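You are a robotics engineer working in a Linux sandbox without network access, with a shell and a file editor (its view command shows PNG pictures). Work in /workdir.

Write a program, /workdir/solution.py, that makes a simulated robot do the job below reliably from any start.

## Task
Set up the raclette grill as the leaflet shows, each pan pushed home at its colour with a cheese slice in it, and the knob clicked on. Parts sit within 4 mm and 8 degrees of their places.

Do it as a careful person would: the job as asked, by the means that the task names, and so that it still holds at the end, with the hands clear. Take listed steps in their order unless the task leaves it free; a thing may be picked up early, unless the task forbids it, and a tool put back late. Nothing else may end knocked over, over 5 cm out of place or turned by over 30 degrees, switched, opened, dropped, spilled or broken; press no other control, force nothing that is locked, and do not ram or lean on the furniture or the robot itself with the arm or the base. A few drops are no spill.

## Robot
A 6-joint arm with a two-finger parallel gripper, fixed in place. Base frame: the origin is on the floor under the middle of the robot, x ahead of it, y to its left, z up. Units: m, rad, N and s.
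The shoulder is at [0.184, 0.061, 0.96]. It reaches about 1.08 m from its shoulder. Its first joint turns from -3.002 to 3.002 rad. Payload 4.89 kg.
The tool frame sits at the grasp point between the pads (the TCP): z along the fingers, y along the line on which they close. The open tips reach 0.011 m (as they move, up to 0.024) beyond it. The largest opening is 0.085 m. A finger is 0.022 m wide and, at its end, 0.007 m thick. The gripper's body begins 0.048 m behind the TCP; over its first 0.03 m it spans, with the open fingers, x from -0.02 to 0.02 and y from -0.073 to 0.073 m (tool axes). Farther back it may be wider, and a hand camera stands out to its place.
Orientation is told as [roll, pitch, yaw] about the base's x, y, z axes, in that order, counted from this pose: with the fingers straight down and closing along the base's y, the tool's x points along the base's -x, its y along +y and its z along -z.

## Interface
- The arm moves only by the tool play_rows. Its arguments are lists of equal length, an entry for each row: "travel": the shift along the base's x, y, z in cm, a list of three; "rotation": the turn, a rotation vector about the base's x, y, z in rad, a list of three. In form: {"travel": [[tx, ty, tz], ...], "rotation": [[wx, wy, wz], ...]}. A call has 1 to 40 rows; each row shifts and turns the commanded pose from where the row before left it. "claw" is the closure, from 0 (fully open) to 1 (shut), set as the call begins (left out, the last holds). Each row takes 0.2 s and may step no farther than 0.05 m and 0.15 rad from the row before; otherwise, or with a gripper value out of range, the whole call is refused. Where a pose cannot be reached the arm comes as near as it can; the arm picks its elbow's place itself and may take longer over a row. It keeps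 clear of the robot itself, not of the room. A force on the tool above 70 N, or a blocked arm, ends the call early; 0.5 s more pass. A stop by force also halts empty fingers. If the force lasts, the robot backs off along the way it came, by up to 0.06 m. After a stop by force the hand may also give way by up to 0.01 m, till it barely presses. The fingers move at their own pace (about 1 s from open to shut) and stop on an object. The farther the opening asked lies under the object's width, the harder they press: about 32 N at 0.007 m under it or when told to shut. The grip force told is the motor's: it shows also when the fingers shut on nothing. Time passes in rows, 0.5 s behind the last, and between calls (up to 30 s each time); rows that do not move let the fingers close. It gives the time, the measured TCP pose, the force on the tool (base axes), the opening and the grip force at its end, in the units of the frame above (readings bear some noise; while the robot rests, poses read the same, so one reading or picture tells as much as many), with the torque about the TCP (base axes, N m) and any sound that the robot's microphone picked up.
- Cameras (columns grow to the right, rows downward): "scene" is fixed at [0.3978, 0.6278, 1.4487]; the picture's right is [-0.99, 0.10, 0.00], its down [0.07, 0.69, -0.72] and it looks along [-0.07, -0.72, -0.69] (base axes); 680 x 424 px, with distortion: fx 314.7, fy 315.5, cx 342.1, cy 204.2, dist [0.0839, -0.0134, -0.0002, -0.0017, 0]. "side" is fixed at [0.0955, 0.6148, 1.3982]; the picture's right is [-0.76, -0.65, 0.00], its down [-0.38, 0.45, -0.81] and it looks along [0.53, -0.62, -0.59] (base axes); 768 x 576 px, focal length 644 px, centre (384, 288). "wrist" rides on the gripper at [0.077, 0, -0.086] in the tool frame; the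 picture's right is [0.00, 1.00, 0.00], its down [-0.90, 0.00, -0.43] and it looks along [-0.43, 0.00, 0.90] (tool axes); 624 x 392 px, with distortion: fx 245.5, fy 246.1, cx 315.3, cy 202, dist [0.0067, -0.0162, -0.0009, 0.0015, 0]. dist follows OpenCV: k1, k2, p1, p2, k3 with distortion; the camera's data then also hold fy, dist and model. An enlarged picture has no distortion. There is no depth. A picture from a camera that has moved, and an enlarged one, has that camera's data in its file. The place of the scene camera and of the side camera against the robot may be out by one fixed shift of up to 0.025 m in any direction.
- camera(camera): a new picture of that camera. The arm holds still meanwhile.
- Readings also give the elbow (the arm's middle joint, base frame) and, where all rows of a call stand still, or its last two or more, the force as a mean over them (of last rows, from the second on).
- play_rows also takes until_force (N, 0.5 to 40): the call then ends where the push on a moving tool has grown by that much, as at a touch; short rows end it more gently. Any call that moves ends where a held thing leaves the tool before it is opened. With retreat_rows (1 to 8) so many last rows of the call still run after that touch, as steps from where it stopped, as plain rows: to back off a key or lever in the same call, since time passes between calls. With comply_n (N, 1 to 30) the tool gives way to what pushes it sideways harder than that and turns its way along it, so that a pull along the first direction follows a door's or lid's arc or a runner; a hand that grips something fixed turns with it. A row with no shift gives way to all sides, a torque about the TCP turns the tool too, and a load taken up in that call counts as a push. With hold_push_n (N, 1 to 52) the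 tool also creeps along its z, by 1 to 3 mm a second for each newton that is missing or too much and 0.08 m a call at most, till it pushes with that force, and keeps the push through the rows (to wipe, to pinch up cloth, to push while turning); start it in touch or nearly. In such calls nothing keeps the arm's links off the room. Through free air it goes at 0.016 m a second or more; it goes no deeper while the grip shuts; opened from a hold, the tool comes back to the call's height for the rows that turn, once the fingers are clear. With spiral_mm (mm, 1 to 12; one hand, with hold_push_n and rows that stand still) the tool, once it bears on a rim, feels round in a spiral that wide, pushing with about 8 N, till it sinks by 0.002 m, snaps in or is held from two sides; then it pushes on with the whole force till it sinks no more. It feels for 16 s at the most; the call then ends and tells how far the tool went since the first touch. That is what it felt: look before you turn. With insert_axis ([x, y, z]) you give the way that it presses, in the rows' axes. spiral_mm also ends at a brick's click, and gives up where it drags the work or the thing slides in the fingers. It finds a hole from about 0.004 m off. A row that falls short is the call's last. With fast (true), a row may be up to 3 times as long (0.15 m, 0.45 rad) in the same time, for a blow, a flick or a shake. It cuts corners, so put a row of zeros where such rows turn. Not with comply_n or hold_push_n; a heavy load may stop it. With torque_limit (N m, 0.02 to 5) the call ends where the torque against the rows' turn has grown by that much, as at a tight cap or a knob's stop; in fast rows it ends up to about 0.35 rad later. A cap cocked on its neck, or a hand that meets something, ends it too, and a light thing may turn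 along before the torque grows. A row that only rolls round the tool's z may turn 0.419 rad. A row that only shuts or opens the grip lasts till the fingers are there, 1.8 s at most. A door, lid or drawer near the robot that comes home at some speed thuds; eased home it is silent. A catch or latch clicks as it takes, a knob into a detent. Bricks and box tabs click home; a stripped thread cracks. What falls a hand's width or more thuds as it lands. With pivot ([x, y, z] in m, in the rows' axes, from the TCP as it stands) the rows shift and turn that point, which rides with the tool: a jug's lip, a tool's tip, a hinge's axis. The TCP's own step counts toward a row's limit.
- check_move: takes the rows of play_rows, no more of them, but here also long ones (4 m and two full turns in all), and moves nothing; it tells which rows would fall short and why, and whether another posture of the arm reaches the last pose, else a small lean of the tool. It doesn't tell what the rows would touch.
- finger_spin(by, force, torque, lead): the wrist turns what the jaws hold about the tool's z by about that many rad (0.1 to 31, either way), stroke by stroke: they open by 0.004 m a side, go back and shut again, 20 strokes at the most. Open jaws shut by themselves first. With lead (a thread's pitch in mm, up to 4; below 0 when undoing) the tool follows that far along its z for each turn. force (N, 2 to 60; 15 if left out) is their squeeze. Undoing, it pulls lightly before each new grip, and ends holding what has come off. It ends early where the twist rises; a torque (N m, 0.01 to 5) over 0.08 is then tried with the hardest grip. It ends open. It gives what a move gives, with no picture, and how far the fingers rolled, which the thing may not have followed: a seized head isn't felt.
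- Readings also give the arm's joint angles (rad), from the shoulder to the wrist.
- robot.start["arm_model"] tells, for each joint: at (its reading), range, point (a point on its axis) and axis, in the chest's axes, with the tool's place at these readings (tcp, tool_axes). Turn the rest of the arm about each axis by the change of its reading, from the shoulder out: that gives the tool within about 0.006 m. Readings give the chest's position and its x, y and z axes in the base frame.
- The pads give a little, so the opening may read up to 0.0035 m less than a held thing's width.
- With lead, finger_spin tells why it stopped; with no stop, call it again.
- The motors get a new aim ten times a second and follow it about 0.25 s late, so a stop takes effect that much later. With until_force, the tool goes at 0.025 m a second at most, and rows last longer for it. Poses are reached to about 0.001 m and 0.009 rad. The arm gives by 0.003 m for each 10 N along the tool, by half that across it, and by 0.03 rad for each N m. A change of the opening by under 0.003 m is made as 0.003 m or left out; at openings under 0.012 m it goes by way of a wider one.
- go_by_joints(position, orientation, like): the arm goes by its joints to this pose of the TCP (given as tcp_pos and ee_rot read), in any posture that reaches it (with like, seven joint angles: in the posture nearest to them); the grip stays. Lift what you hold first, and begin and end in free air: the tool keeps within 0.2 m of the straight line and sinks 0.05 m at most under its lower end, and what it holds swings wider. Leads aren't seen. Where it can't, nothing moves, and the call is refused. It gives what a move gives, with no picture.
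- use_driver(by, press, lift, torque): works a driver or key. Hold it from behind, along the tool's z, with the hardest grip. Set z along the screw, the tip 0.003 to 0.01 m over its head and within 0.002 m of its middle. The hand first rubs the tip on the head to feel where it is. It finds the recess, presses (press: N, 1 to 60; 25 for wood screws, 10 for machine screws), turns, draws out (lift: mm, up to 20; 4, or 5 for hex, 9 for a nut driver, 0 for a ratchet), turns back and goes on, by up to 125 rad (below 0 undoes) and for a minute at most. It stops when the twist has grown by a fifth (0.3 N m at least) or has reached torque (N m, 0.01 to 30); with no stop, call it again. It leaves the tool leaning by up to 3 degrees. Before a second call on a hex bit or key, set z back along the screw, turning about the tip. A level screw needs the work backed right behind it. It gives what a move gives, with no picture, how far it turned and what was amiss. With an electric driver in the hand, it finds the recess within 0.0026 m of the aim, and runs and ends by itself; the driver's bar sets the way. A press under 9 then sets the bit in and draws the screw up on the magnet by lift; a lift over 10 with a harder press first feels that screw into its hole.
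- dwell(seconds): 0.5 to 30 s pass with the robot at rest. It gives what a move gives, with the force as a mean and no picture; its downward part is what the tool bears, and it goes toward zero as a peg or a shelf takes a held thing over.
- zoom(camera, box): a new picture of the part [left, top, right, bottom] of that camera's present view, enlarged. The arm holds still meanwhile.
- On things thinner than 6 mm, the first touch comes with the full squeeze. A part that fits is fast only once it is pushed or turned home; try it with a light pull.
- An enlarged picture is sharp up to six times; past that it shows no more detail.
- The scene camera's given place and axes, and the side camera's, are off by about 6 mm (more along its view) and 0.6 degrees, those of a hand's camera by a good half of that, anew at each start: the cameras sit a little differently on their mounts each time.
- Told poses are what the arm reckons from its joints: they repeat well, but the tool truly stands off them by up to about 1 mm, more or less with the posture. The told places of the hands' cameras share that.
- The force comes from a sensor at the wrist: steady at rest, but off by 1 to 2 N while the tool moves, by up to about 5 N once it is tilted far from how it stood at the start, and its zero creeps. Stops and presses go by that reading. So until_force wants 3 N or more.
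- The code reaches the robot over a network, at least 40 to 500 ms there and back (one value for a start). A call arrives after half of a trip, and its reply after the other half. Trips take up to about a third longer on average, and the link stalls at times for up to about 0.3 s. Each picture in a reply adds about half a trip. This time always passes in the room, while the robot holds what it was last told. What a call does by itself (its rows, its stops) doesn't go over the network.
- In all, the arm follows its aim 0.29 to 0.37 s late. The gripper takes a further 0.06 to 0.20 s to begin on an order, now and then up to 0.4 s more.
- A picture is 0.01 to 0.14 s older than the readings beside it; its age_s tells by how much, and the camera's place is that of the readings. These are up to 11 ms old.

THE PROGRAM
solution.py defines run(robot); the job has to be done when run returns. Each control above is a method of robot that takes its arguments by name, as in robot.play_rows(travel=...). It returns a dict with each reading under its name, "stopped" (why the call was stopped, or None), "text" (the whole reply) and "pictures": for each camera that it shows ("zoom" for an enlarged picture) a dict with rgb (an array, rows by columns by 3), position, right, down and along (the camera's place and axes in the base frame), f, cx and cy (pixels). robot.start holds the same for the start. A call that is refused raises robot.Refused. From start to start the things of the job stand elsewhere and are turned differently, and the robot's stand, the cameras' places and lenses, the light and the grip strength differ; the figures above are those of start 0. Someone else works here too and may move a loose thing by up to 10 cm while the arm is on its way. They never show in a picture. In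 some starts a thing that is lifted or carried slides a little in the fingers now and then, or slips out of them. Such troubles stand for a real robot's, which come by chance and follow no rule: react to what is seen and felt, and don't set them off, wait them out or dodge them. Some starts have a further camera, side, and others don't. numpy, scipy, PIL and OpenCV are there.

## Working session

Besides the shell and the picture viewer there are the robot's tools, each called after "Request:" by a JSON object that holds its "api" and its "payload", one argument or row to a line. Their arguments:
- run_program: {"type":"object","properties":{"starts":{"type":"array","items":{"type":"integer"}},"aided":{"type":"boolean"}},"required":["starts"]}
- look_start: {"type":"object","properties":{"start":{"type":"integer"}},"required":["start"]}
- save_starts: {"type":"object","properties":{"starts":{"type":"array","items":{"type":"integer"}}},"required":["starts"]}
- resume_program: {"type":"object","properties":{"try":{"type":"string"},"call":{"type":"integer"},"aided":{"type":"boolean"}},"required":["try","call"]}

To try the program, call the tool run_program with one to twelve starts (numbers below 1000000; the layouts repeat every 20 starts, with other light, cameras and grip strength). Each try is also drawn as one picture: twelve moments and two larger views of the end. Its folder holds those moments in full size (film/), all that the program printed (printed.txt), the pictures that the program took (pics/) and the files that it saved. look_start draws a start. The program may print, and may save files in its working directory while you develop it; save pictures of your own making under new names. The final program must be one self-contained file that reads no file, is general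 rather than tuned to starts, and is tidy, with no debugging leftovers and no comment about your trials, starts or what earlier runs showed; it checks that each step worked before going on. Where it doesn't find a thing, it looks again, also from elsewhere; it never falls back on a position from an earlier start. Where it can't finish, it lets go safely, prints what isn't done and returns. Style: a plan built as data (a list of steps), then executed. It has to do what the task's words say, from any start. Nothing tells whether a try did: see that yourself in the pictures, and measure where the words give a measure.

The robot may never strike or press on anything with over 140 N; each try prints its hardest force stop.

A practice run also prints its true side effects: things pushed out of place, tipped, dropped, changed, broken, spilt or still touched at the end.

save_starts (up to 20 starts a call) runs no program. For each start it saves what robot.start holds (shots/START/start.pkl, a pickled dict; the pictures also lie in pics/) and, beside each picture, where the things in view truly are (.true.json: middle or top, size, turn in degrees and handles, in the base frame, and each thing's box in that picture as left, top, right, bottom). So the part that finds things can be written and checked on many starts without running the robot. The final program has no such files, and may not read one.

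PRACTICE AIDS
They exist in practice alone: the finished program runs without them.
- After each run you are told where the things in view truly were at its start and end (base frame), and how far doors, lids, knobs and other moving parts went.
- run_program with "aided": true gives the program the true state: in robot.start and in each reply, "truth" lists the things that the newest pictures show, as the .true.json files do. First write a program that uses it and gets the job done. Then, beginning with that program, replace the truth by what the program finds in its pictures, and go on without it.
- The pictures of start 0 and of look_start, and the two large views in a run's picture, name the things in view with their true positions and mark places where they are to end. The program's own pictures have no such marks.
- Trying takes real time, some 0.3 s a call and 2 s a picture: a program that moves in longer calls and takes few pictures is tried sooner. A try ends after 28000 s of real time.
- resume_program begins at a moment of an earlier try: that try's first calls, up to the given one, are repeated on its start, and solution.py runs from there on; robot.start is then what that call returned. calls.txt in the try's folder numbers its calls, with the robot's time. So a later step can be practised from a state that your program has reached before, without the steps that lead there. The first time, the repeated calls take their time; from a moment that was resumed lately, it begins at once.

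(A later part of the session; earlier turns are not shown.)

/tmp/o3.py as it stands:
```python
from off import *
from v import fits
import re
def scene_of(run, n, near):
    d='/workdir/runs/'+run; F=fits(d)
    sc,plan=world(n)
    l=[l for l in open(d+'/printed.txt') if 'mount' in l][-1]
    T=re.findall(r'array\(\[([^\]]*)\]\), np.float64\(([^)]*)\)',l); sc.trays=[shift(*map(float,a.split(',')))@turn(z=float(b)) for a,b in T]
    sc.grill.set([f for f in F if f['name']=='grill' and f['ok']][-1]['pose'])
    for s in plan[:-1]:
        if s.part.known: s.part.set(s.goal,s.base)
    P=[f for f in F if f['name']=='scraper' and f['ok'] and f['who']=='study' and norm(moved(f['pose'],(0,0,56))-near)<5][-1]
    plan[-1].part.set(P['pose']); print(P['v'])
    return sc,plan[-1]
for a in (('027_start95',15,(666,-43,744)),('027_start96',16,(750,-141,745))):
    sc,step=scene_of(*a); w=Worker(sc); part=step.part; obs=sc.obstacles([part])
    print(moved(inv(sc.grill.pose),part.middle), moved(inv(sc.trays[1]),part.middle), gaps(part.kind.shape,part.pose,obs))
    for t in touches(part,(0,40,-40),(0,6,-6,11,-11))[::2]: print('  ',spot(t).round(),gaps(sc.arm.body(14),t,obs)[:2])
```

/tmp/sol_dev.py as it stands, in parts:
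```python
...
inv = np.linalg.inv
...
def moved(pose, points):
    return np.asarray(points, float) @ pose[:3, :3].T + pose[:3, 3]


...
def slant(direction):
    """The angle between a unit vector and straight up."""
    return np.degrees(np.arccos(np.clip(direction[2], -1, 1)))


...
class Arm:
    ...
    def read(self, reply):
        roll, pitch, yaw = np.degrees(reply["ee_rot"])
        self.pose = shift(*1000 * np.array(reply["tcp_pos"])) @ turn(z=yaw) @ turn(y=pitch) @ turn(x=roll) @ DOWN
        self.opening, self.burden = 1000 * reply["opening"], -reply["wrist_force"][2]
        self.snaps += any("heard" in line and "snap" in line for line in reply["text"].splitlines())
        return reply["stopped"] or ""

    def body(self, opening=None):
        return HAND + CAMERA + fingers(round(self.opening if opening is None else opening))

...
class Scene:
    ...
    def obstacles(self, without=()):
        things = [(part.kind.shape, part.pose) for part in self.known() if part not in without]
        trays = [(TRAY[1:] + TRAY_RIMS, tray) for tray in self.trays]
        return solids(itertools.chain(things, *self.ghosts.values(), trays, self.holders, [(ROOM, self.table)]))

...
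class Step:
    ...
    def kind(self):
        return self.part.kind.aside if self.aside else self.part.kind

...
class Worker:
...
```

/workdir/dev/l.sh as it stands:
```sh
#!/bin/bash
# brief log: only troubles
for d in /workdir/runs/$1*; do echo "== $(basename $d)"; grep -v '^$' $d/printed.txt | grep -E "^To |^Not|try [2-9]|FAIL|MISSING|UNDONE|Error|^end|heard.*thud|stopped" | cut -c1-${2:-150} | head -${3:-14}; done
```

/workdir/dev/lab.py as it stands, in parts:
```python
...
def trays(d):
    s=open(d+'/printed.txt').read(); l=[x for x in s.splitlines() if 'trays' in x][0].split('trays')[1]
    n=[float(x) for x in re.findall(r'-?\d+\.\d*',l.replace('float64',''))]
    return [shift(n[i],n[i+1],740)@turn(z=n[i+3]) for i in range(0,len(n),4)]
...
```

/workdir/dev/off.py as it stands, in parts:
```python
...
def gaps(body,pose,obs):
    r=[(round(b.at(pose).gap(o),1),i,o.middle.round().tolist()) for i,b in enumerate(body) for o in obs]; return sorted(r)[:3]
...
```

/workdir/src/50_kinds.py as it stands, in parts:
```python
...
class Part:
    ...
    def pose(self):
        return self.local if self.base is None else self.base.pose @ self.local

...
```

Request:
{"api": "run_program", "payload": {
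  "starts": [121,122,123,124,125,128,129,132,133,134,136,139]
}}

```text
start 121: the program ran to its end; ended at 1191 s after 628 calls; force stops 0; side effects: none; picture: runs/030_start121/film.png
truly, at the start (base frame, m): raclette grill middle [0.468, 0.044, 0.784], turned -88.0 degrees; red raclette pan middle [0.38, 0.325, 0.755], turned 0.0 degrees; yellow raclette pan middle [0.459, 0.325, 0.755], turned 0.0 degrees; green raclette pan middle [0.538, 0.325, 0.755], turned 0.0 degrees; blue raclette pan middle [0.617, 0.324, 0.755], turned 0.0 degrees; raclette slice middle [0.393, 0.447, 0.771], turned -90.0 degrees; raclette slice middle [0.603, 0.447, 0.771], turned -90.0 degrees; raclette slice middle [0.463, 0.447, 0.771], turned -90.0 degrees; raclette slice middle [0.533, 0.447, 0.771], turned -90.0 degrees; ribbed plate middle [0.548, -0.25, 0.76], turned -90.0 degrees; pancake plate middle [0.411, -0.25, 0.76], turned -90.0 degrees; cheese scraper middle [0.562, -0.373, 0.802], turned -90.0 degrees; cheese scraper middle [0.506, -0.373, 0.802], turned -90.0 degrees; cheese scraper middle [0.45, -0.373, 0.802], turned -90.0 degrees; cheese scraper middle [0.394, -0.373, 0.802], turned -90.0 degrees; heat knob middle [0.623, -0.37, 0.756], turned -90.0 degrees
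truly, at the end (base frame, m): raclette grill middle [0.468, 0.044, 0.784], turned -88.0 degrees; red raclette pan middle [0.428, 0.147, 0.769], turned -88.0 degrees; yellow raclette pan middle [0.431, 0.077, 0.769], turned -88.0 degrees; green raclette pan middle [0.434, 0.008, 0.769], turned -88.0 degrees; blue raclette pan middle [0.437, -0.061, 0.769], turned -88.0 degrees; raclette slice middle [0.471, -0.059, 0.768], turned -179.0 degrees; raclette slice middle [0.463, 0.148, 0.768], turned -178.0 degrees; raclette slice middle [0.469, 0.01, 0.768], turned -178.0 degrees; raclette slice middle [0.466, 0.078, 0.768], turned -179.0 degrees; ribbed plate middle [0.466, 0.114, 0.828], turned -88.0 degrees; pancake plate middle [0.471, -0.025, 0.828], turned -88.0 degrees; cheese scraper middle [0.42, 0.199, 0.836], turned 2.0 degrees; cheese scraper middle [0.447, 0.2, 0.836], turned 2.0 degrees; cheese scraper middle [0.474, 0.199, 0.836], turned 2.0 degrees; cheese scraper middle [0.501, 0.199, 0.836], turned 2.0 degrees; heat knob middle [0.459, -0.111, 0.829], turned -88.0 degrees

start 122: the program ran to its end; ended at 1213 s after 633 calls; force stops 0; side effects: none; picture: runs/030_start122/film.png
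truly, at the start (base frame, m): raclette grill middle [0.481, 0.147, 0.784], turned -89.0 degrees; red raclette pan middle [0.379, 0.425, 0.755], turned 0.0 degrees; yellow raclette pan middle [0.458, 0.425, 0.755], turned 0.0 degrees; green raclette pan middle [0.537, 0.425, 0.755], turned 0.0 degrees; blue raclette pan middle [0.616, 0.425, 0.755], turned 0.0 degrees; raclette slice middle [0.393, 0.547, 0.771], turned -90.0 degrees; raclette slice middle [0.603, 0.547, 0.771], turned -90.0 degrees; raclette slice middle [0.463, 0.547, 0.771], turned -90.0 degrees; raclette slice middle [0.533, 0.547, 0.771], turned -90.0 degrees; ribbed plate middle [0.548, -0.15, 0.76], turned -90.0 degrees; pancake plate middle [0.411, -0.15, 0.76], turned -90.0 degrees; cheese scraper middle [0.562, -0.273, 0.802], turned -90.0 degrees; cheese scraper middle [0.506, -0.273, 0.802], turned -90.0 degrees; cheese scraper middle [0.45, -0.273, 0.802], turned -90.0 degrees; cheese scraper middle [0.394, -0.273, 0.802], turned -90.0 degrees; heat knob middle [0.623, -0.27, 0.756], turned -90.0 degrees
truly, at the end (base frame, m): raclette grill middle [0.481, 0.147, 0.784], turned -89.0 degrees; red raclette pan middle [0.442, 0.248, 0.769], turned -89.0 degrees; yellow raclette pan middle [0.444, 0.18, 0.769], turned -89.0 degrees; green raclette pan middle [0.446, 0.111, 0.769], turned -89.0 degrees; blue raclette pan middle [0.447, 0.043, 0.769], turned -89.0 degrees; raclette slice middle [0.481, 0.044, 0.768], turned -178.0 degrees; raclette slice middle [0.477, 0.25, 0.768], turned -179.0 degrees; raclette slice middle [0.48, 0.111, 0.768], turned -179.0 degrees; raclette slice middle [0.479, 0.182, 0.768], turned -178.0 degrees; ribbed plate middle [0.48, 0.218, 0.828],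 turned -89.0 degrees; pancake plate middle [0.483, 0.078, 0.828], turned -89.0 degrees; cheese scraper middle [0.437, 0.301, 0.836], turned 1.0 degrees; cheese scraper middle [0.463, 0.301, 0.836], turned 1.0 degrees; cheese scraper middle [0.49, 0.301, 0.836], turned 1.0 degrees; cheese scraper middle [0.518, 0.302, 0.836], turned 1.0 degrees; heat knob middle [0.469, -0.009, 0.829], turned -88.0 degrees

start 123: the program ran to its end; ended at 1175 s after 712 calls; force stops 0; side effects: none; picture: runs/030_start123/film.png
truly, at the start (base frame, m): raclette grill middle [0.503, 0.04, 0.784], turned -90.0 degrees; red raclette pan middle [0.379, 0.325, 0.755], turned 0.0 degrees; yellow raclette pan middle [0.458, 0.325, 0.755], turned 0.0 degrees; green raclette pan middle [0.537, 0.325, 0.755], turned 0.0 degrees; blue raclette pan middle [0.616, 0.325, 0.755], turned 0.0 degrees; raclette slice middle [0.393, 0.447, 0.771], turned -90.0 degrees; raclette slice middle [0.603, 0.447, 0.771], turned -90.0 degrees; raclette slice middle [0.463, 0.447, 0.771], turned -90.0 degrees; raclette slice middle [0.533, 0.447, 0.771], turned -90.0 degrees; ribbed plate middle [0.548, -0.25, 0.76], turned -90.0 degrees; pancake plate middle [0.409, -0.234, 0.76], turned -176.0 degrees; cheese scraper middle [0.562, -0.373, 0.802], turned -90.0 degrees; cheese scraper middle [0.506, -0.373, 0.802], turned -90.0 degrees; cheese scraper middle [0.45, -0.373, 0.802], turned -90.0 degrees; cheese scraper middle [0.394, -0.373, 0.802], turned -90.0 degrees; heat knob middle [0.623, -0.37, 0.756], turned -90.0 degrees
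truly, at the end (base frame, m): raclette grill middle [0.503, 0.04, 0.784], turned -90.0 degrees; red raclette pan middle [0.469, 0.143, 0.769], turned -90.0 degrees; yellow raclette pan middle [0.468, 0.074, 0.769], turned -90.0 degrees; green raclette pan middle [0.468, 0.005, 0.769], turned -90.0 degrees; blue raclette pan middle [0.469, -0.063, 0.769], turned -90.0 degrees; raclette slice middle [0.503, -0.063, 0.768], turned 180.0 degrees; raclette slice middle [0.504, 0.143, 0.768], turned -180.0 degrees; raclette slice middle [0.503, 0.004, 0.768], turned 179.0 degrees; raclette slice middle [0.503, 0.074, 0.768], turned 180.0 degrees; ribbed plate middle [0.504, 0.111, 0.828], turned -90.0 degrees; pancake plate middle [0.504, -0.03, 0.828], turned -90.0 degrees; cheese scraper middle [0.462, 0.196, 0.836], turned 0.0 degrees; cheese scraper middle [0.489, 0.195, 0.836], turned 0.0 degrees; cheese scraper middle [0.516, 0.196, 0.836], turned 0.0 degrees; cheese scraper middle [0.453, -0.175, 0.756], turned -67.0 degrees; heat knob middle [0.488, -0.115, 0.829], turned -90.0 degrees

start 124: the program ran to its end; ended at 1213 s after 688 calls; force stops 0; side effects: none; picture: runs/030_start124/film.png
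truly, at the start (base frame, m): raclette grill middle [0.617, 0.047, 0.784], turned -85.0 degrees; red raclette pan middle [0.53, 0.325, 0.755], turned 0.0 degrees; yellow raclette pan middle [0.609, 0.325, 0.755], turned 0.0 degrees; green raclette pan middle [0.688, 0.324, 0.755], turned 0.0 degrees; blue raclette pan middle [0.767, 0.324, 0.755], turned 0.0 degrees; raclette slice middle [0.543, 0.447, 0.771], turned -90.0 degrees; raclette slice middle [0.753, 0.447, 0.771], turned -90.0 degrees; raclette slice middle [0.613, 0.447, 0.771], turned -90.0 degrees; raclette slice middle [0.683, 0.447, 0.771], turned -90.0 degrees; ribbed plate middle [0.716, -0.288, 0.76], turned 11.0 degrees; pancake plate middle [0.558, -0.261, 0.76], turned -89.0 degrees; cheese scraper middle [0.712, -0.38, 0.802], turned -89.0 degrees; cheese scraper middle [0.656, -0.382, 0.802], turned -89.0 degrees; cheese scraper middle [0.6, -0.383, 0.802], turned -89.0 degrees; cheese scraper middle [0.544, -0.384, 0.802], turned -89.0 degrees; heat knob middle [0.773, -0.376, 0.756], turned -89.0 degrees
truly, at the end (base frame, m): raclette grill middle [0.617, 0.047, 0.784], turned -85.0 degrees; red raclette pan middle [0.572, 0.147, 0.769], turned -85.0 degrees; yellow raclette pan middle [0.578, 0.079, 0.769], turned -85.0 degrees; green raclette pan middle [0.583, 0.01, 0.769], turned -85.0 degrees; blue raclette pan middle [0.591, -0.059, 0.769], turned -85.0 degrees; raclette slice middle [0.627, -0.057, 0.768], turned -86.0 degrees; raclette slice middle [0.609, 0.152, 0.768], turned -175.0 degrees; raclette slice middle [0.618, 0.013, 0.768], turned -175.0 degrees; raclette slice middle [0.613, 0.083, 0.768], turned -175.0 degrees; ribbed plate middle [0.611, 0.116, 0.828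], turned -85.0 degrees; pancake plate middle [0.624, -0.021, 0.828], turned -85.0 degrees; cheese scraper middle [0.562, 0.196, 0.836], turned 5.0 degrees; cheese scraper middle [0.59, 0.199, 0.836], turned 5.0 degrees; cheese scraper middle [0.616, 0.203, 0.836], turned 5.0 degrees; cheese scraper middle [0.644, 0.206, 0.836], turned 5.0 degrees; heat knob middle [0.616, -0.109, 0.829], turned -82.0 degrees

start 125: the program ran to its end; ended at 1291 s after 690 calls; force stops 0; side effects: none; picture: runs/030_start125/film.png
truly, at the start (base frame, m): raclette grill middle [0.647, 0.099, 0.784], turned -90.0 degrees; red raclette pan middle [0.529, 0.375, 0.755], turned 0.0 degrees; yellow raclette pan middle [0.608, 0.375, 0.755], turned 0.0 degrees; green raclette pan middle [0.687, 0.375, 0.755], turned 0.0 degrees; blue raclette pan middle [0.766, 0.375, 0.755], turned 0.0 degrees; raclette slice middle [0.543, 0.497, 0.771], turned -90.0 degrees; raclette slice middle [0.753, 0.497, 0.771], turned -90.0 degrees; raclette slice middle [0.613, 0.497, 0.771], turned -90.0 degrees; raclette slice middle [0.683, 0.497, 0.771], turned -90.0 degrees; ribbed plate middle [0.697, -0.2, 0.76], turned -89.0 degrees; pancake plate middle [0.56, -0.202, 0.76], turned -89.0 degrees; cheese scraper middle [0.712, -0.323, 0.802], turned -89.0 degrees; cheese scraper middle [0.656, -0.324, 0.802], turned -89.0 degrees; cheese scraper middle [0.6, -0.324, 0.802], turned -89.0 degrees; cheese scraper middle [0.544, -0.325, 0.802], turned -89.0 degrees; heat knob middle [0.773, -0.32, 0.756], turned -89.0 degrees
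truly, at the end (base frame, m): raclette grill middle [0.647, 0.099, 0.784], turned -91.0 degrees; red raclette pan middle [0.613, 0.203, 0.769], turned -91.0 degrees; yellow raclette pan middle [0.612, 0.133, 0.769], turned -91.0 degrees; green raclette pan middle [0.611, 0.064, 0.769], turned -91.0 degrees; blue raclette pan middle [0.611, -0.004, 0.769], turned -91.0 degrees; raclette slice middle [0.647, -0.006, 0.768], turned -90.0 degrees; raclette slice middle [0.647, 0.202, 0.768], turned 179.0 degrees; raclette slice middle [0.645, 0.063, 0.768], turned 179.0 degrees; raclette slice middle [0.646, 0.133, 0.768], turned 179.0 degrees; ribbed plate middle [0.648, 0.169, 0.828], turned -91.0 degrees; pancake plate middle [0.647, 0.029, 0.828], turned -91.0 degrees; cheese scraper middle [0.608, 0.254, 0.836], turned -1.0 degrees; cheese scraper middle [0.635, 0.254, 0.836], turned -1.0 degrees; cheese scraper middle [0.663, 0.253, 0.836], turned 0.0 degrees; cheese scraper middle [0.689, 0.253, 0.836], turned -1.0 degrees; heat knob middle [0.63, -0.056, 0.829], turned -91.0 degrees

start 128: the program ran to its end; ended at 1149 s after 672 calls; force stops 0; side effects: none; picture: runs/030_start128/film.png
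truly, at the start (base frame, m): raclette grill middle [0.551, 0.196, 0.784], turned -84.0 degrees; red raclette pan middle [0.479, 0.475, 0.755], turned 0.0 degrees; yellow raclette pan middle [0.558, 0.475, 0.755], turned 0.0 degrees; green raclette pan middle [0.637, 0.475, 0.755], turned 0.0 degrees; blue raclette pan middle [0.716, 0.475, 0.755], turned 0.0 degrees; raclette slice middle [0.493, 0.597, 0.771], turned -90.0 degrees; raclette slice middle [0.703, 0.597, 0.771], turned -90.0 degrees; raclette slice middle [0.563, 0.597, 0.771], turned -90.0 degrees; raclette slice middle [0.633, 0.597, 0.771], turned -90.0 degrees; ribbed plate middle [0.648, -0.1, 0.76], turned -90.0 degrees; pancake plate middle [0.511, -0.1, 0.76], turned -90.0 degrees; cheese scraper middle [0.662, -0.223, 0.802], turned -90.0 degrees; cheese scraper middle [0.606, -0.223, 0.802], turned -90.0 degrees; cheese scraper middle [0.55, -0.223, 0.802], turned -90.0 degrees; cheese scraper middle [0.494, -0.223, 0.802], turned -90.0 degrees; heat knob middle [0.723, -0.22, 0.756], turned -90.0 degrees
truly, at the end (base frame, m): raclette grill middle [0.551, 0.196, 0.784], turned -84.0 degrees; red raclette pan middle [0.504, 0.295, 0.769], turned -84.0 degrees; yellow raclette pan middle [0.511, 0.227, 0.769], turned -84.0 degrees; green raclette pan middle [0.519, 0.158, 0.769], turned -84.0 degrees; blue raclette pan middle [0.525, 0.091, 0.769], turned -84.0 degrees; raclette slice middle [0.561, 0.096, 0.768], turned 96.0 degrees; raclette slice middle [0.539, 0.299, 0.768], turned -173.0 degrees; raclette slice middle [0.554, 0.161, 0.768], turned -173.0 degrees; raclette slice middle [0.546, 0.232, 0.768], turned -173.0 degrees; ribbed plate middle [0.544, 0.266, 0.828],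 turned -84.0 degrees; pancake plate middle [0.559, 0.128, 0.828], turned -84.0 degrees; cheese scraper middle [0.493, 0.347, 0.836], turned 6.0 degrees; cheese scraper middle [0.52, 0.35, 0.836], turned 6.0 degrees; cheese scraper middle [0.547, 0.352, 0.836], turned 6.0 degrees; cheese scraper middle [0.573, 0.356, 0.836], turned 6.0 degrees; heat knob middle [0.553, 0.041, 0.829], turned -85.0 degrees

start 129: the program ran to its end; ended at 1193 s after 675 calls; force stops 0; side effects: none; picture: runs/030_start129/film.png
truly, at the start (base frame, m): raclette grill middle [0.503, 0.04, 0.784], turned -90.0 degrees; red raclette pan middle [0.379, 0.325, 0.755], turned 0.0 degrees; yellow raclette pan middle [0.458, 0.325, 0.755], turned 0.0 degrees; green raclette pan middle [0.537, 0.325, 0.755], turned 0.0 degrees; blue raclette pan middle [0.616, 0.325, 0.755], turned 0.0 degrees; raclette slice middle [0.393, 0.447, 0.771], turned -90.0 degrees; raclette slice middle [0.603, 0.447, 0.771], turned -90.0 degrees; raclette slice middle [0.463, 0.447, 0.771], turned -90.0 degrees; raclette slice middle [0.533, 0.447, 0.771], turned -90.0 degrees; ribbed plate middle [0.548, -0.25, 0.76], turned -90.0 degrees; pancake plate middle [0.411, -0.25, 0.76], turned -90.0 degrees; cheese scraper middle [0.562, -0.373, 0.802], turned -90.0 degrees; cheese scraper middle [0.506, -0.373, 0.802], turned -90.0 degrees; cheese scraper middle [0.45, -0.373, 0.802], turned -90.0 degrees; cheese scraper middle [0.394, -0.373, 0.802], turned -90.0 degrees; heat knob middle [0.623, -0.37, 0.756], turned -90.0 degrees
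truly, at the end (base frame, m): raclette grill middle [0.503, 0.04, 0.784], turned -90.0 degrees; red raclette pan middle [0.468, 0.144, 0.769], turned -90.0 degrees; yellow raclette pan middle [0.467, 0.075, 0.769], turned -90.0 degrees; green raclette pan middle [0.467, 0.005, 0.769], turned -90.0 degrees; blue raclette pan middle [0.467, -0.063, 0.769], turned -90.0 degrees; raclette slice middle [0.501, -0.064, 0.768], turned -180.0 degrees; raclette slice middle [0.502, 0.144, 0.768], turned 180.0 degrees; raclette slice middle [0.502, 0.005, 0.768], turned -180.0 degrees; raclette slice middle [0.503, 0.075, 0.768], turned -179.0 degrees; ribbed plate middle [0.504, 0.111, 0.828], turned -90.0 degrees; pancake plate middle [0.504, -0.029, 0.828], turned -90.0 degrees; cheese scraper middle [0.462, 0.194, 0.836], turned 0.0 degrees; cheese scraper middle [0.49, 0.194, 0.836], turned 0.0 degrees; cheese scraper middle [0.516, 0.195, 0.836], turned 0.0 degrees; cheese scraper middle [0.543, 0.196, 0.836], turned 0.0 degrees; heat knob middle [0.488, -0.115, 0.829], turned -90.0 degrees

start 132: the program ran to its end; ended at 1704 s after 900 calls; force stops 0; side effects: none; picture: runs/030_start132/film.png
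truly, at the start (base frame, m): raclette grill middle [0.503, 0.04, 0.784], turned -90.0 degrees; red raclette pan middle [0.379, 0.325, 0.755], turned 0.0 degrees; yellow raclette pan middle [0.458, 0.325, 0.755], turned 0.0 degrees; green raclette pan middle [0.537, 0.325, 0.755], turned 0.0 degrees; blue raclette pan middle [0.616, 0.325, 0.755], turned 0.0 degrees; raclette slice middle [0.393, 0.447, 0.771], turned -90.0 degrees; raclette slice middle [0.603, 0.447, 0.771], turned -90.0 degrees; raclette slice middle [0.463, 0.447, 0.771], turned -90.0 degrees; raclette slice middle [0.533, 0.447, 0.771], turned -90.0 degrees; ribbed plate middle [0.548, -0.25, 0.76], turned -90.0 degrees; pancake plate middle [0.412, -0.276, 0.76], turned 89.0 degrees; cheese scraper middle [0.562, -0.373, 0.802], turned -90.0 degrees; cheese scraper middle [0.506, -0.373, 0.802], turned -90.0 degrees; cheese scraper middle [0.45, -0.373, 0.802], turned -90.0 degrees; cheese scraper middle [0.394, -0.373, 0.802], turned -90.0 degrees; heat knob middle [0.623, -0.37, 0.756], turned -90.0 degrees
truly, at the end (base frame, m): raclette grill middle [0.503, 0.04, 0.784], turned -90.0 degrees; red raclette pan middle [0.467, 0.145, 0.769], turned -90.0 degrees; yellow raclette pan middle [0.466, 0.075, 0.769], turned -90.0 degrees; green raclette pan middle [0.467, 0.006, 0.769], turned -90.0 degrees; blue raclette pan middle [0.467, -0.062, 0.769], turned -90.0 degrees; raclette slice middle [0.502, -0.062, 0.768], turned -180.0 degrees; raclette slice middle [0.502, 0.145, 0.768], turned 180.0 degrees; raclette slice middle [0.502, 0.006, 0.768], turned -180.0 degrees; raclette slice middle [0.5, 0.076, 0.768], turned -179.0 degrees; ribbed plate middle [0.504, 0.111, 0.828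], turned -90.0 degrees; pancake plate middle [0.504, -0.028, 0.828], turned -90.0 degrees; cheese scraper middle [0.463, 0.196, 0.836], turned 0.0 degrees; cheese scraper middle [0.489, 0.194, 0.836], turned 180.0 degrees; cheese scraper middle [0.517, 0.194, 0.836], turned 0.0 degrees; cheese scraper middle [0.544, 0.195, 0.836], turned 0.0 degrees; heat knob middle [0.488, -0.115, 0.829], turned -90.0 degrees

start 133: the program ran to its end; ended at 1074 s after 628 calls; force stops 0; side effects: none; picture: runs/030_start133/film.png
truly, at the start (base frame, m): raclette grill middle [0.603, -0.01, 0.784], turned -90.0 degrees; red raclette pan middle [0.48, 0.272, 0.755], turned 0.0 degrees; yellow raclette pan middle [0.559, 0.272, 0.755], turned 0.0 degrees; green raclette pan middle [0.638, 0.272, 0.755], turned 0.0 degrees; blue raclette pan middle [0.717, 0.272, 0.755], turned 0.0 degrees; raclette slice middle [0.493, 0.394, 0.771], turned -90.0 degrees; raclette slice middle [0.703, 0.395, 0.771], turned -90.0 degrees; raclette slice middle [0.563, 0.394, 0.771], turned -90.0 degrees; raclette slice middle [0.633, 0.394, 0.771], turned -90.0 degrees; ribbed plate middle [0.648, -0.3, 0.76], turned -90.0 degrees; pancake plate middle [0.511, -0.3, 0.76], turned -90.0 degrees; cheese scraper middle [0.662, -0.423, 0.802], turned -90.0 degrees; cheese scraper middle [0.606, -0.423, 0.802], turned -90.0 degrees; cheese scraper middle [0.55, -0.423, 0.802], turned -90.0 degrees; cheese scraper middle [0.494, -0.423, 0.802], turned -90.0 degrees; heat knob middle [0.723, -0.42, 0.756], turned -90.0 degrees
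truly, at the end (base frame, m): raclette grill middle [0.603, -0.01, 0.784], turned -90.0 degrees; red raclette pan middle [0.568, 0.094, 0.769], turned -90.0 degrees; yellow raclette pan middle [0.567, 0.025, 0.769], turned -90.0 degrees; green raclette pan middle [0.568, -0.045, 0.769], turned -90.0 degrees; blue raclette pan middle [0.568, -0.113, 0.769], turned -90.0 degrees; raclette slice middle [0.602, -0.114, 0.768], turned 178.0 degrees; raclette slice middle [0.603, 0.093, 0.768], turned -180.0 degrees; raclette slice middle [0.603, -0.045, 0.768], turned -180.0 degrees; raclette slice middle [0.602, 0.025, 0.768], turned -180.0 degrees; ribbed plate middle [0.604, 0.061, 0.828], turned -90.0 degrees; pancake plate middle [0.603, -0.079, 0.828], turned -90.0 degrees; cheese scraper middle [0.562, 0.147, 0.836], turned 0.0 degrees; cheese scraper middle [0.589, 0.144, 0.836], turned 0.0 degrees; cheese scraper middle [0.615, 0.144, 0.836], turned 0.0 degrees; cheese scraper middle [0.643, 0.144, 0.836], turned 0.0 degrees; heat knob middle [0.587, -0.165, 0.829], turned -90.0 degrees

start 134: the program ran to its end; ended at 1247 s after 636 calls; force stops 0; side effects: none; picture: runs/030_start134/film.png
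truly, at the start (base frame, m): raclette grill middle [0.542, 0.092, 0.784], turned -89.0 degrees; red raclette pan middle [0.43, 0.375, 0.755], turned 0.0 degrees; yellow raclette pan middle [0.509, 0.375, 0.755], turned 0.0 degrees; green raclette pan middle [0.588, 0.375, 0.755], turned 0.0 degrees; blue raclette pan middle [0.667, 0.374, 0.755], turned 0.0 degrees; raclette slice middle [0.443, 0.497, 0.771], turned -90.0 degrees; raclette slice middle [0.653, 0.497, 0.771], turned -90.0 degrees; raclette slice middle [0.513, 0.497, 0.771], turned -90.0 degrees; raclette slice middle [0.583, 0.497, 0.771], turned -90.0 degrees; ribbed plate middle [0.582, -0.197, 0.76], turned -90.0 degrees; pancake plate middle [0.445, -0.198, 0.76], turned -90.0 degrees; cheese scraper middle [0.599, -0.32, 0.802], turned -90.0 degrees; cheese scraper middle [0.543, -0.32, 0.802], turned -90.0 degrees; cheese scraper middle [0.487, -0.321, 0.802], turned -90.0 degrees; cheese scraper middle [0.431, -0.321, 0.802], turned -90.0 degrees; heat knob middle [0.675, -0.322, 0.756], turned 176.0 degrees
truly, at the end (base frame, m): raclette grill middle [0.542, 0.092, 0.784], turned -89.0 degrees; red raclette pan middle [0.505, 0.196, 0.769], turned -89.0 degrees; yellow raclette pan middle [0.507, 0.127, 0.769], turned -89.0 degrees; green raclette pan middle [0.507, 0.058, 0.769], turned -89.0 degrees; blue raclette pan middle [0.508, -0.012, 0.769], turned -89.0 degrees; raclette slice middle [0.543, -0.012, 0.768], turned -179.0 degrees; raclette slice middle [0.54, 0.196, 0.768], turned -179.0 degrees; raclette slice middle [0.541, 0.058, 0.768], turned -179.0 degrees; raclette slice middle [0.542, 0.128, 0.768], turned -178.0 degrees; ribbed plate middle [0.542, 0.163, 0.828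], turned -89.0 degrees; pancake plate middle [0.544, 0.023, 0.828], turned -89.0 degrees; cheese scraper middle [0.5, 0.246, 0.836], turned 1.0 degrees; cheese scraper middle [0.526, 0.245, 0.836], turned 1.0 degrees; cheese scraper middle [0.553, 0.247, 0.836], turned 1.0 degrees; cheese scraper middle [0.581, 0.246, 0.836], turned 1.0 degrees; heat knob middle [0.529, -0.063, 0.829], turned 176.0 degrees

start 136: the program ran to its end; ended at 1320 s after 740 calls; force stops 0; side effects: none; picture: runs/030_start136/film.png
truly, at the start (base frame, m): raclette grill middle [0.696, 0.043, 0.784], turned -93.0 degrees; red raclette pan middle [0.579, 0.325, 0.755], turned 0.0 degrees; yellow raclette pan middle [0.658, 0.325, 0.755], turned 0.0 degrees; green raclette pan middle [0.737, 0.325, 0.755], turned 0.0 degrees; blue raclette pan middle [0.816, 0.325, 0.755], turned 0.0 degrees; raclette slice middle [0.593, 0.447, 0.771], turned -90.0 degrees; raclette slice middle [0.803, 0.447, 0.771], turned -90.0 degrees; raclette slice middle [0.663, 0.447, 0.771], turned -90.0 degrees; raclette slice middle [0.733, 0.447, 0.771], turned -90.0 degrees; ribbed plate middle [0.748, -0.25, 0.76], turned -90.0 degrees; pancake plate middle [0.611, -0.25, 0.76], turned -90.0 degrees; cheese scraper middle [0.762, -0.373, 0.802], turned -90.0 degrees; cheese scraper middle [0.706, -0.373, 0.802], turned -90.0 degrees; cheese scraper middle [0.65, -0.373, 0.802], turned -90.0 degrees; cheese scraper middle [0.594, -0.373, 0.802], turned -90.0 degrees; heat knob middle [0.823, -0.37, 0.756], turned -90.0 degrees
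truly, at the end (base frame, m): raclette grill middle [0.696, 0.044, 0.784], turned -93.0 degrees; red raclette pan middle [0.666, 0.148, 0.769], turned -93.0 degrees; yellow raclette pan middle [0.663, 0.079, 0.769], turned -93.0 degrees; green raclette pan middle [0.659, 0.011, 0.769], turned -93.0 degrees; blue raclette pan middle [0.655, -0.058, 0.769], turned -93.0 degrees; raclette slice middle [0.691, -0.059, 0.768], turned 87.0 degrees; raclette slice middle [0.701, 0.148, 0.768], turned 177.0 degrees; raclette slice middle [0.693, 0.008, 0.768], turned -92.0 degrees; raclette slice middle [0.697, 0.077, 0.768], turned -92.0 degrees; ribbed plate middle [0.7, 0.114, 0.828], turned -93.0 degrees; pancake plate middle [0.694, -0.025, 0.828], turned -93.0 degrees; cheese scraper middle [0.664, 0.201, 0.836], turned -3.0 degrees; cheese scraper middle [0.691, 0.199, 0.836], turned -3.0 degrees; cheese scraper middle [0.717, 0.196, 0.836], turned -3.0 degrees; cheese scraper middle [0.744, 0.195, 0.836], turned -3.0 degrees; heat knob middle [0.674, -0.111, 0.829], turned -94.0 degrees

start 139: the program ran to its end; ended at 1198 s after 628 calls; force stops 0; side effects: none; picture: runs/030_start139/film.png
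truly, at the start (base frame, m): raclette grill middle [0.553, 0.09, 0.784], turned -90.0 degrees; red raclette pan middle [0.43, 0.375, 0.755], turned 0.0 degrees; yellow raclette pan middle [0.509, 0.375, 0.755], turned 0.0 degrees; green raclette pan middle [0.588, 0.375, 0.755], turned 0.0 degrees; blue raclette pan middle [0.667, 0.374, 0.755], turned 0.0 degrees; raclette slice middle [0.443, 0.497, 0.771], turned -90.0 degrees; raclette slice middle [0.653, 0.497, 0.771], turned -90.0 degrees; raclette slice middle [0.513, 0.497, 0.771], turned -90.0 degrees; raclette slice middle [0.583, 0.497, 0.771], turned -90.0 degrees; ribbed plate middle [0.598, -0.2, 0.76], turned -90.0 degrees; pancake plate middle [0.461, -0.2, 0.76], turned -90.0 degrees; cheese scraper middle [0.612, -0.323, 0.802], turned -90.0 degrees; cheese scraper middle [0.556, -0.323, 0.802], turned -90.0 degrees; cheese scraper middle [0.5, -0.323, 0.802], turned -90.0 degrees; cheese scraper middle [0.444, -0.323, 0.802], turned -90.0 degrees; heat knob middle [0.673, -0.32, 0.756], turned -90.0 degrees
truly, at the end (base frame, m): raclette grill middle [0.553, 0.09, 0.784], turned -90.0 degrees; red raclette pan middle [0.518, 0.193, 0.769], turned -90.0 degrees; yellow raclette pan middle [0.517, 0.124, 0.769], turned -90.0 degrees; green raclette pan middle [0.518, 0.056, 0.769], turned -90.0 degrees; blue raclette pan middle [0.518, -0.013, 0.769], turned -90.0 degrees; raclette slice middle [0.552, -0.012, 0.768], turned -179.0 degrees; raclette slice middle [0.553, 0.193, 0.768], turned -178.0 degrees; raclette slice middle [0.553, 0.056, 0.768], turned -179.0 degrees; raclette slice middle [0.551, 0.125, 0.768], turned -180.0 degrees; ribbed plate middle [0.554, 0.161, 0.828],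 turned -90.0 degrees; pancake plate middle [0.554, 0.021, 0.828], turned -90.0 degrees; cheese scraper middle [0.513, 0.245, 0.836], turned 0.0 degrees; cheese scraper middle [0.541, 0.245, 0.836], turned 0.0 degrees; cheese scraper middle [0.567, 0.245, 0.836], turned 0.0 degrees; cheese scraper middle [0.594, 0.245, 0.836], turned 0.0 degrees; heat knob middle [0.539, -0.065, 0.829], turned -92.0 degrees
```

```bash
cd /workdir; dev/l.sh 030 140 8 | grep -v "^end"; grep -v '^$' runs/030_start123/printed.txt | sed -n '/scraper 1 in its slot try 1/,$p' | grep -v "study grill" | sed -n '/left the/,+22p' | cut -c1-190
```

```text
== 030_start121
      ! 887s stopped stopped in row 5: it sank and bears again, or is held from two sides; the commanded pose is now the measured one [ 459.
    FAIL inspect grill v[88, 89] sup 0.51(max 0.51) d [0. 0. 0.] [0. 0. 0.] 
== 030_start122
      ! 896s stopped stopped in row 5: it sank and bears again, or is held from two sides; the commanded pose is now the measured one [468.6
== 030_start123
      ! 781s stopped stopped in row 5: it sank and bears again, or is held from two sides; the commanded pose is now the measured one [ 489.
      ! 827s heard: thud
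      ! 827s stopped stopped in row 15: the held thing left the tool; the commanded pose is now the measured one [ 393.9 -115.7  976.7]
To stand scraper 1 in its slot: it slipped out of the fingers.
[832s] stand scraper 1 in its slot try 2
To stand scraper 1 in its slot: there is no way to grip the scraper.
    UNDONE [-140.9 -390.5  -30.3] [-72.2  50.6 -53.1]
[885s] stand scraper 1 in its slot try 3
== 030_start124
      ! 546s stopped stopped in row 1: the held thing left the tool; the commanded pose is now the measured one [742.5 448.2 799.6]
      ! 624s stopped stopped in row 25: the held thing left the tool; the commanded pose is now the measured one [420.4 134.1 822.2]
To push the red pan home: it slipped out of the fingers.
[629s] lay a slice in the red pan try 2
[668s] push the red pan home try 2
      ! 919s stopped stopped in row 5: it sank and bears again, or is held from two sides; the commanded pose is now the measured one [ 614.
== 030_start125
      ! 789s stopped stopped in row 4: the held thing left the tool; the commanded pose is now the measured one [ 605.5 -201.3  899.5]
To set the pancake plate on: it slipped out of the fingers.
    UNDONE [232.4 -84.6 -67.2] [-0.  -0.   1.1]
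[796s] set the pancake plate on try 2
    FAIL study pancake v[67, 68] sup 0.14(max 0.21) d [0. 0. 0.] [ 0. -0. -0.] 
    FAIL study pancake v[69, 70] sup 0.14(max 0.21) d [0. 0. 0.] [ 0. -0. -0.] 
      ! 989s stopped stopped in row 5: it sank and bears again, or is held from two sides; the commanded pose is now the measured one [629.4
== 030_start128
    UNDONE [-1.   1.4 -0.3] [ 4.  -1.2  0.2]
[688s] set the ribbed plate on try 2
      ! 859s stopped stopped in row 5: it sank and bears again, or is held from two sides; the commanded pose is now the measured one [551.9
== 030_start129
      ! 530s stopped stopped in row 1: the held thing left the tool; the commanded pose is now the measured one [592.6 447.2 800.7]
      ! 819s stopped stopped in row 5: it sank and bears again, or is held from two sides; the commanded pose is now the measured one [ 488.
      ! 989s heard: thud
      ! 989s stopped stopped in row 14: the held thing left the tool; the commanded pose is now the measured one [ 500.8 -227.  1046.7]
To stand scraper 3 in its slot: it slipped out of the fingers.
[995s] stand scraper 3 in its slot try 2
== 030_start132
      ! 283s stopped stopped in row 1: the held thing left the tool; the commanded pose is now the measured one [452.7 447.4 800.9]
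To push the green pan home: the green pan does not go in.
    UNDONE [-319.4   69.5  -14.1] [-0. -0. 90.]
[529s] lay a slice in the green pan try 2
[558s] push the green pan home try 2
      ! 1109s stopped stopped in row 5: it sank and bears again, or is held from two sides; the commanded pose is now the measured one [ 486
      ! 1221s heard: thud
      ! 1221s stopped stopped in row 11: the held thing left the tool; the commanded pose is now the measured one [ 449.2 -233.2  987.1]
== 030_start133
      ! 265s stopped stopped in row 1: the held thing left the tool; the commanded pose is now the measured one [552.4 394.5 799.8]
      ! 393s stopped stopped in row 1: the held thing left the tool; the commanded pose is now the measured one [622.8 394.9 799.8]
      ! 519s stopped stopped in row 1: the held thing left the tool; the commanded pose is now the measured one [692.6 393.5 800.1]
      ! 795s stopped stopped in row 5: it sank and bears again, or is held from two sides; the commanded pose is now the measured one [ 586.
== 030_start134
      ! 294s stopped stopped in row 1: the held thing left the tool; the commanded pose is now the measured one [503.3 497.6 800.5]
      ! 441s stopped stopped in row 1: the held thing left the tool; the commanded pose is now the measured one [573.  497.4 800.2]
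      ! 908s stopped stopped in row 5: it sank and bears again, or is held from two sides; the commanded pose is now the measured one [530.3
[1221s] set the ribbed plate on try 2
== 030_start136
    UNDONE [-0.9 -2.7 -0.1] [ 0.2 -0.2 -0.3]
[251s] push the blue pan home try 2
      ! 321s stopped stopped in row 1: the held thing left the tool; the commanded pose is now the measured one [653.5 446.8 800.1]
      ! 456s stopped stopped in row 1: the held thing left the tool; the commanded pose is now the measured one [723.7 447.3 799.2]
    FAIL carry yellow v[45] sup 0.26(max 0.30) d [0. 0. 0.] [ 0. -0.  0.] 
To lay a slice in the yellow pan: the yellow pan is not where it was.
    UNDONE [69.  87.8 21. ] [-0.2 90.   0.2]
[497s] lay a slice in the yellow pan try 2
== 030_start139
      ! 290s stopped stopped in row 1: the held thing left the tool; the commanded pose is now the measured one [502.7 497.2 800.1]
      ! 890s stopped stopped in row 5: it sank and bears again, or is held from two sides; the commanded pose is now the measured one [538.6
      ! 827s stopped stopped in row 15: the held thing left the tool; the commanded pose is now the measured one [ 393.9 -115.7  976.7]
To stand scraper 1 in its slot: it slipped out of the fingers.
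[832s] stand scraper 1 in its slot try 2
    candidates scraper v[75, 76] [(0.58, [404.0, -196.0, 749.0], 90), (0.58, [403.0, -195.0, 749.0], 90), (0.58, [403.0, -195.0, 749.0], 90)] truth []
    fit study scraper v[77, 78] sup 0.43->0.65#16 d [-1.6  3.   5.3] [ 4.  -4.7  2.8] 
    no way {('pick', False): 96} [ 455. -174.  755.] [-0.1 -0.1  1. ] [0.9 0.4 0.1]
    no way {('pick', False): 36} [ 455. -174.  755.] [-0.1 -0.1  1. ] [0.9 0.4 0.1]
To stand scraper 1 in its slot: there is no way to grip the scraper.
    UNDONE [-140.9 -390.5  -30.3] [-72.2  50.6 -53.1]
[885s] stand scraper 1 in its slot try 3
    no way {('pick', False): 96} [ 455. -174.  755.] [-0.1 -0.1  1. ] [0.9 0.4 0.1]
    no way {('pick', False): 36} [ 455. -174.  755.] [-0.1 -0.1  1. ] [0.9 0.4 0.1]
To stand scraper 1 in its slot: there is no way to grip the scraper.
    UNDONE [-141.  -390.3  -30.3] [-72.2  50.6 -53.1]
[898s] stand scraper 1 in its slot try 4
    no way {('pick', False): 96} [ 455. -174.  755.] [-0.1 -0.1  1. ] [0.9 0.4 0.1]
    no way {('pick', False): 36} [ 455. -174.  755.] [-0.1 -0.1  1. ] [0.9 0.4 0.1]
To stand scraper 1 in its slot: there is no way to grip the scraper.
    UNDONE [-140.9 -390.7  -30.3] [-72.2  50.6 -53.1]
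[912s] stand scraper 1 in its slot try 5
    no way {('pick', False): 96} [ 455. -174.  755.] [-0.1 -0.1  1. ] [0.9 0.4 0.1]
    no way {('pick', False): 36} [ 455. -174.  755.] [-0.1 -0.1  1. ] [0.9 0.4 0.1]
To stand scraper 1 in its slot: there is no way to grip the scraper.
```

```bash
cd /workdir/dev; export OMP_NUM_THREADS=1; python v.py 030_start123 75 77 78; cat > /tmp/o6.py <<'EOF'
exec(open('/tmp/o3.py').read().split('for a in')[0])
sc,step=scene_of('030_start123',3,(455,-174,755)); w=Worker(sc); part=step.part; obs=sc.obstacles([part])
print(moved(inv(sc.trays[1]),part.middle), (inv(sc.trays[1])@part.pose).round(2), gaps(part.kind.shape,part.pose,obs))
for g in part.kind.aside.grasps:
    for tw in part.kind.twins:
        p=part.pose@tw@g.tool
        if slant(-p[:3,2])<52 and g.spin>=0: print(g.tip,g.lean,g.width,gaps(sc.arm.body(g.width+7),p,sc.obstacles())[:1])
EOF
PYTHONPATH=$PYTHONPATH:/workdir/dev python /tmp/o6.py | sed 's/np.float64//g'
```

```text
[77, 78]
[-43.7  106.75  14.65] [[ -0.38  -0.08   0.92 -95.39]
 [  0.93  -0.07   0.37  85.98]
 [  0.04   0.99   0.1    8.92]
 [  0.     0.     0.     1.  ]] [((-2.8), 0, [499.0, -163.0, 747.0]), ((0.6), 1, [499.0, -163.0, 747.0]), ((1.1), 1, [499.0, -281.0, 743.0])]
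(0, -1.5, 70) 90 12 [((-13.9), 4, [504.0, -114.0, 781.0])]
(0, -1.5, 100) 90 12 [((-24.7), 4, [504.0, -114.0, 781.0])]
(0, -1.5, 35) 90 20.4 [((-3.1), 3, [499.0, -163.0, 747.0])]
(0, 1, 70) 72 12 [((-19.6), 4, [504.0, -114.0, 781.0])]
(0, 1, 100) 72 12 [((-28.7), 4, [489.0, -114.0, 828.0])]
(0, 1, 35) 72 20.4 [((-1.6), 3, [499.0, -163.0, 747.0])]
(0, 1, 70) 108 12 [((-1.1), 4, [504.0, -114.0, 781.0])]
(0, 1, 100) 108 12 [((-12.4), 4, [504.0, -114.0, 781.0])]
(0, 1, 35) 108 20.4 [((-3.3), 3, [499.0, -163.0, 747.0])]
```

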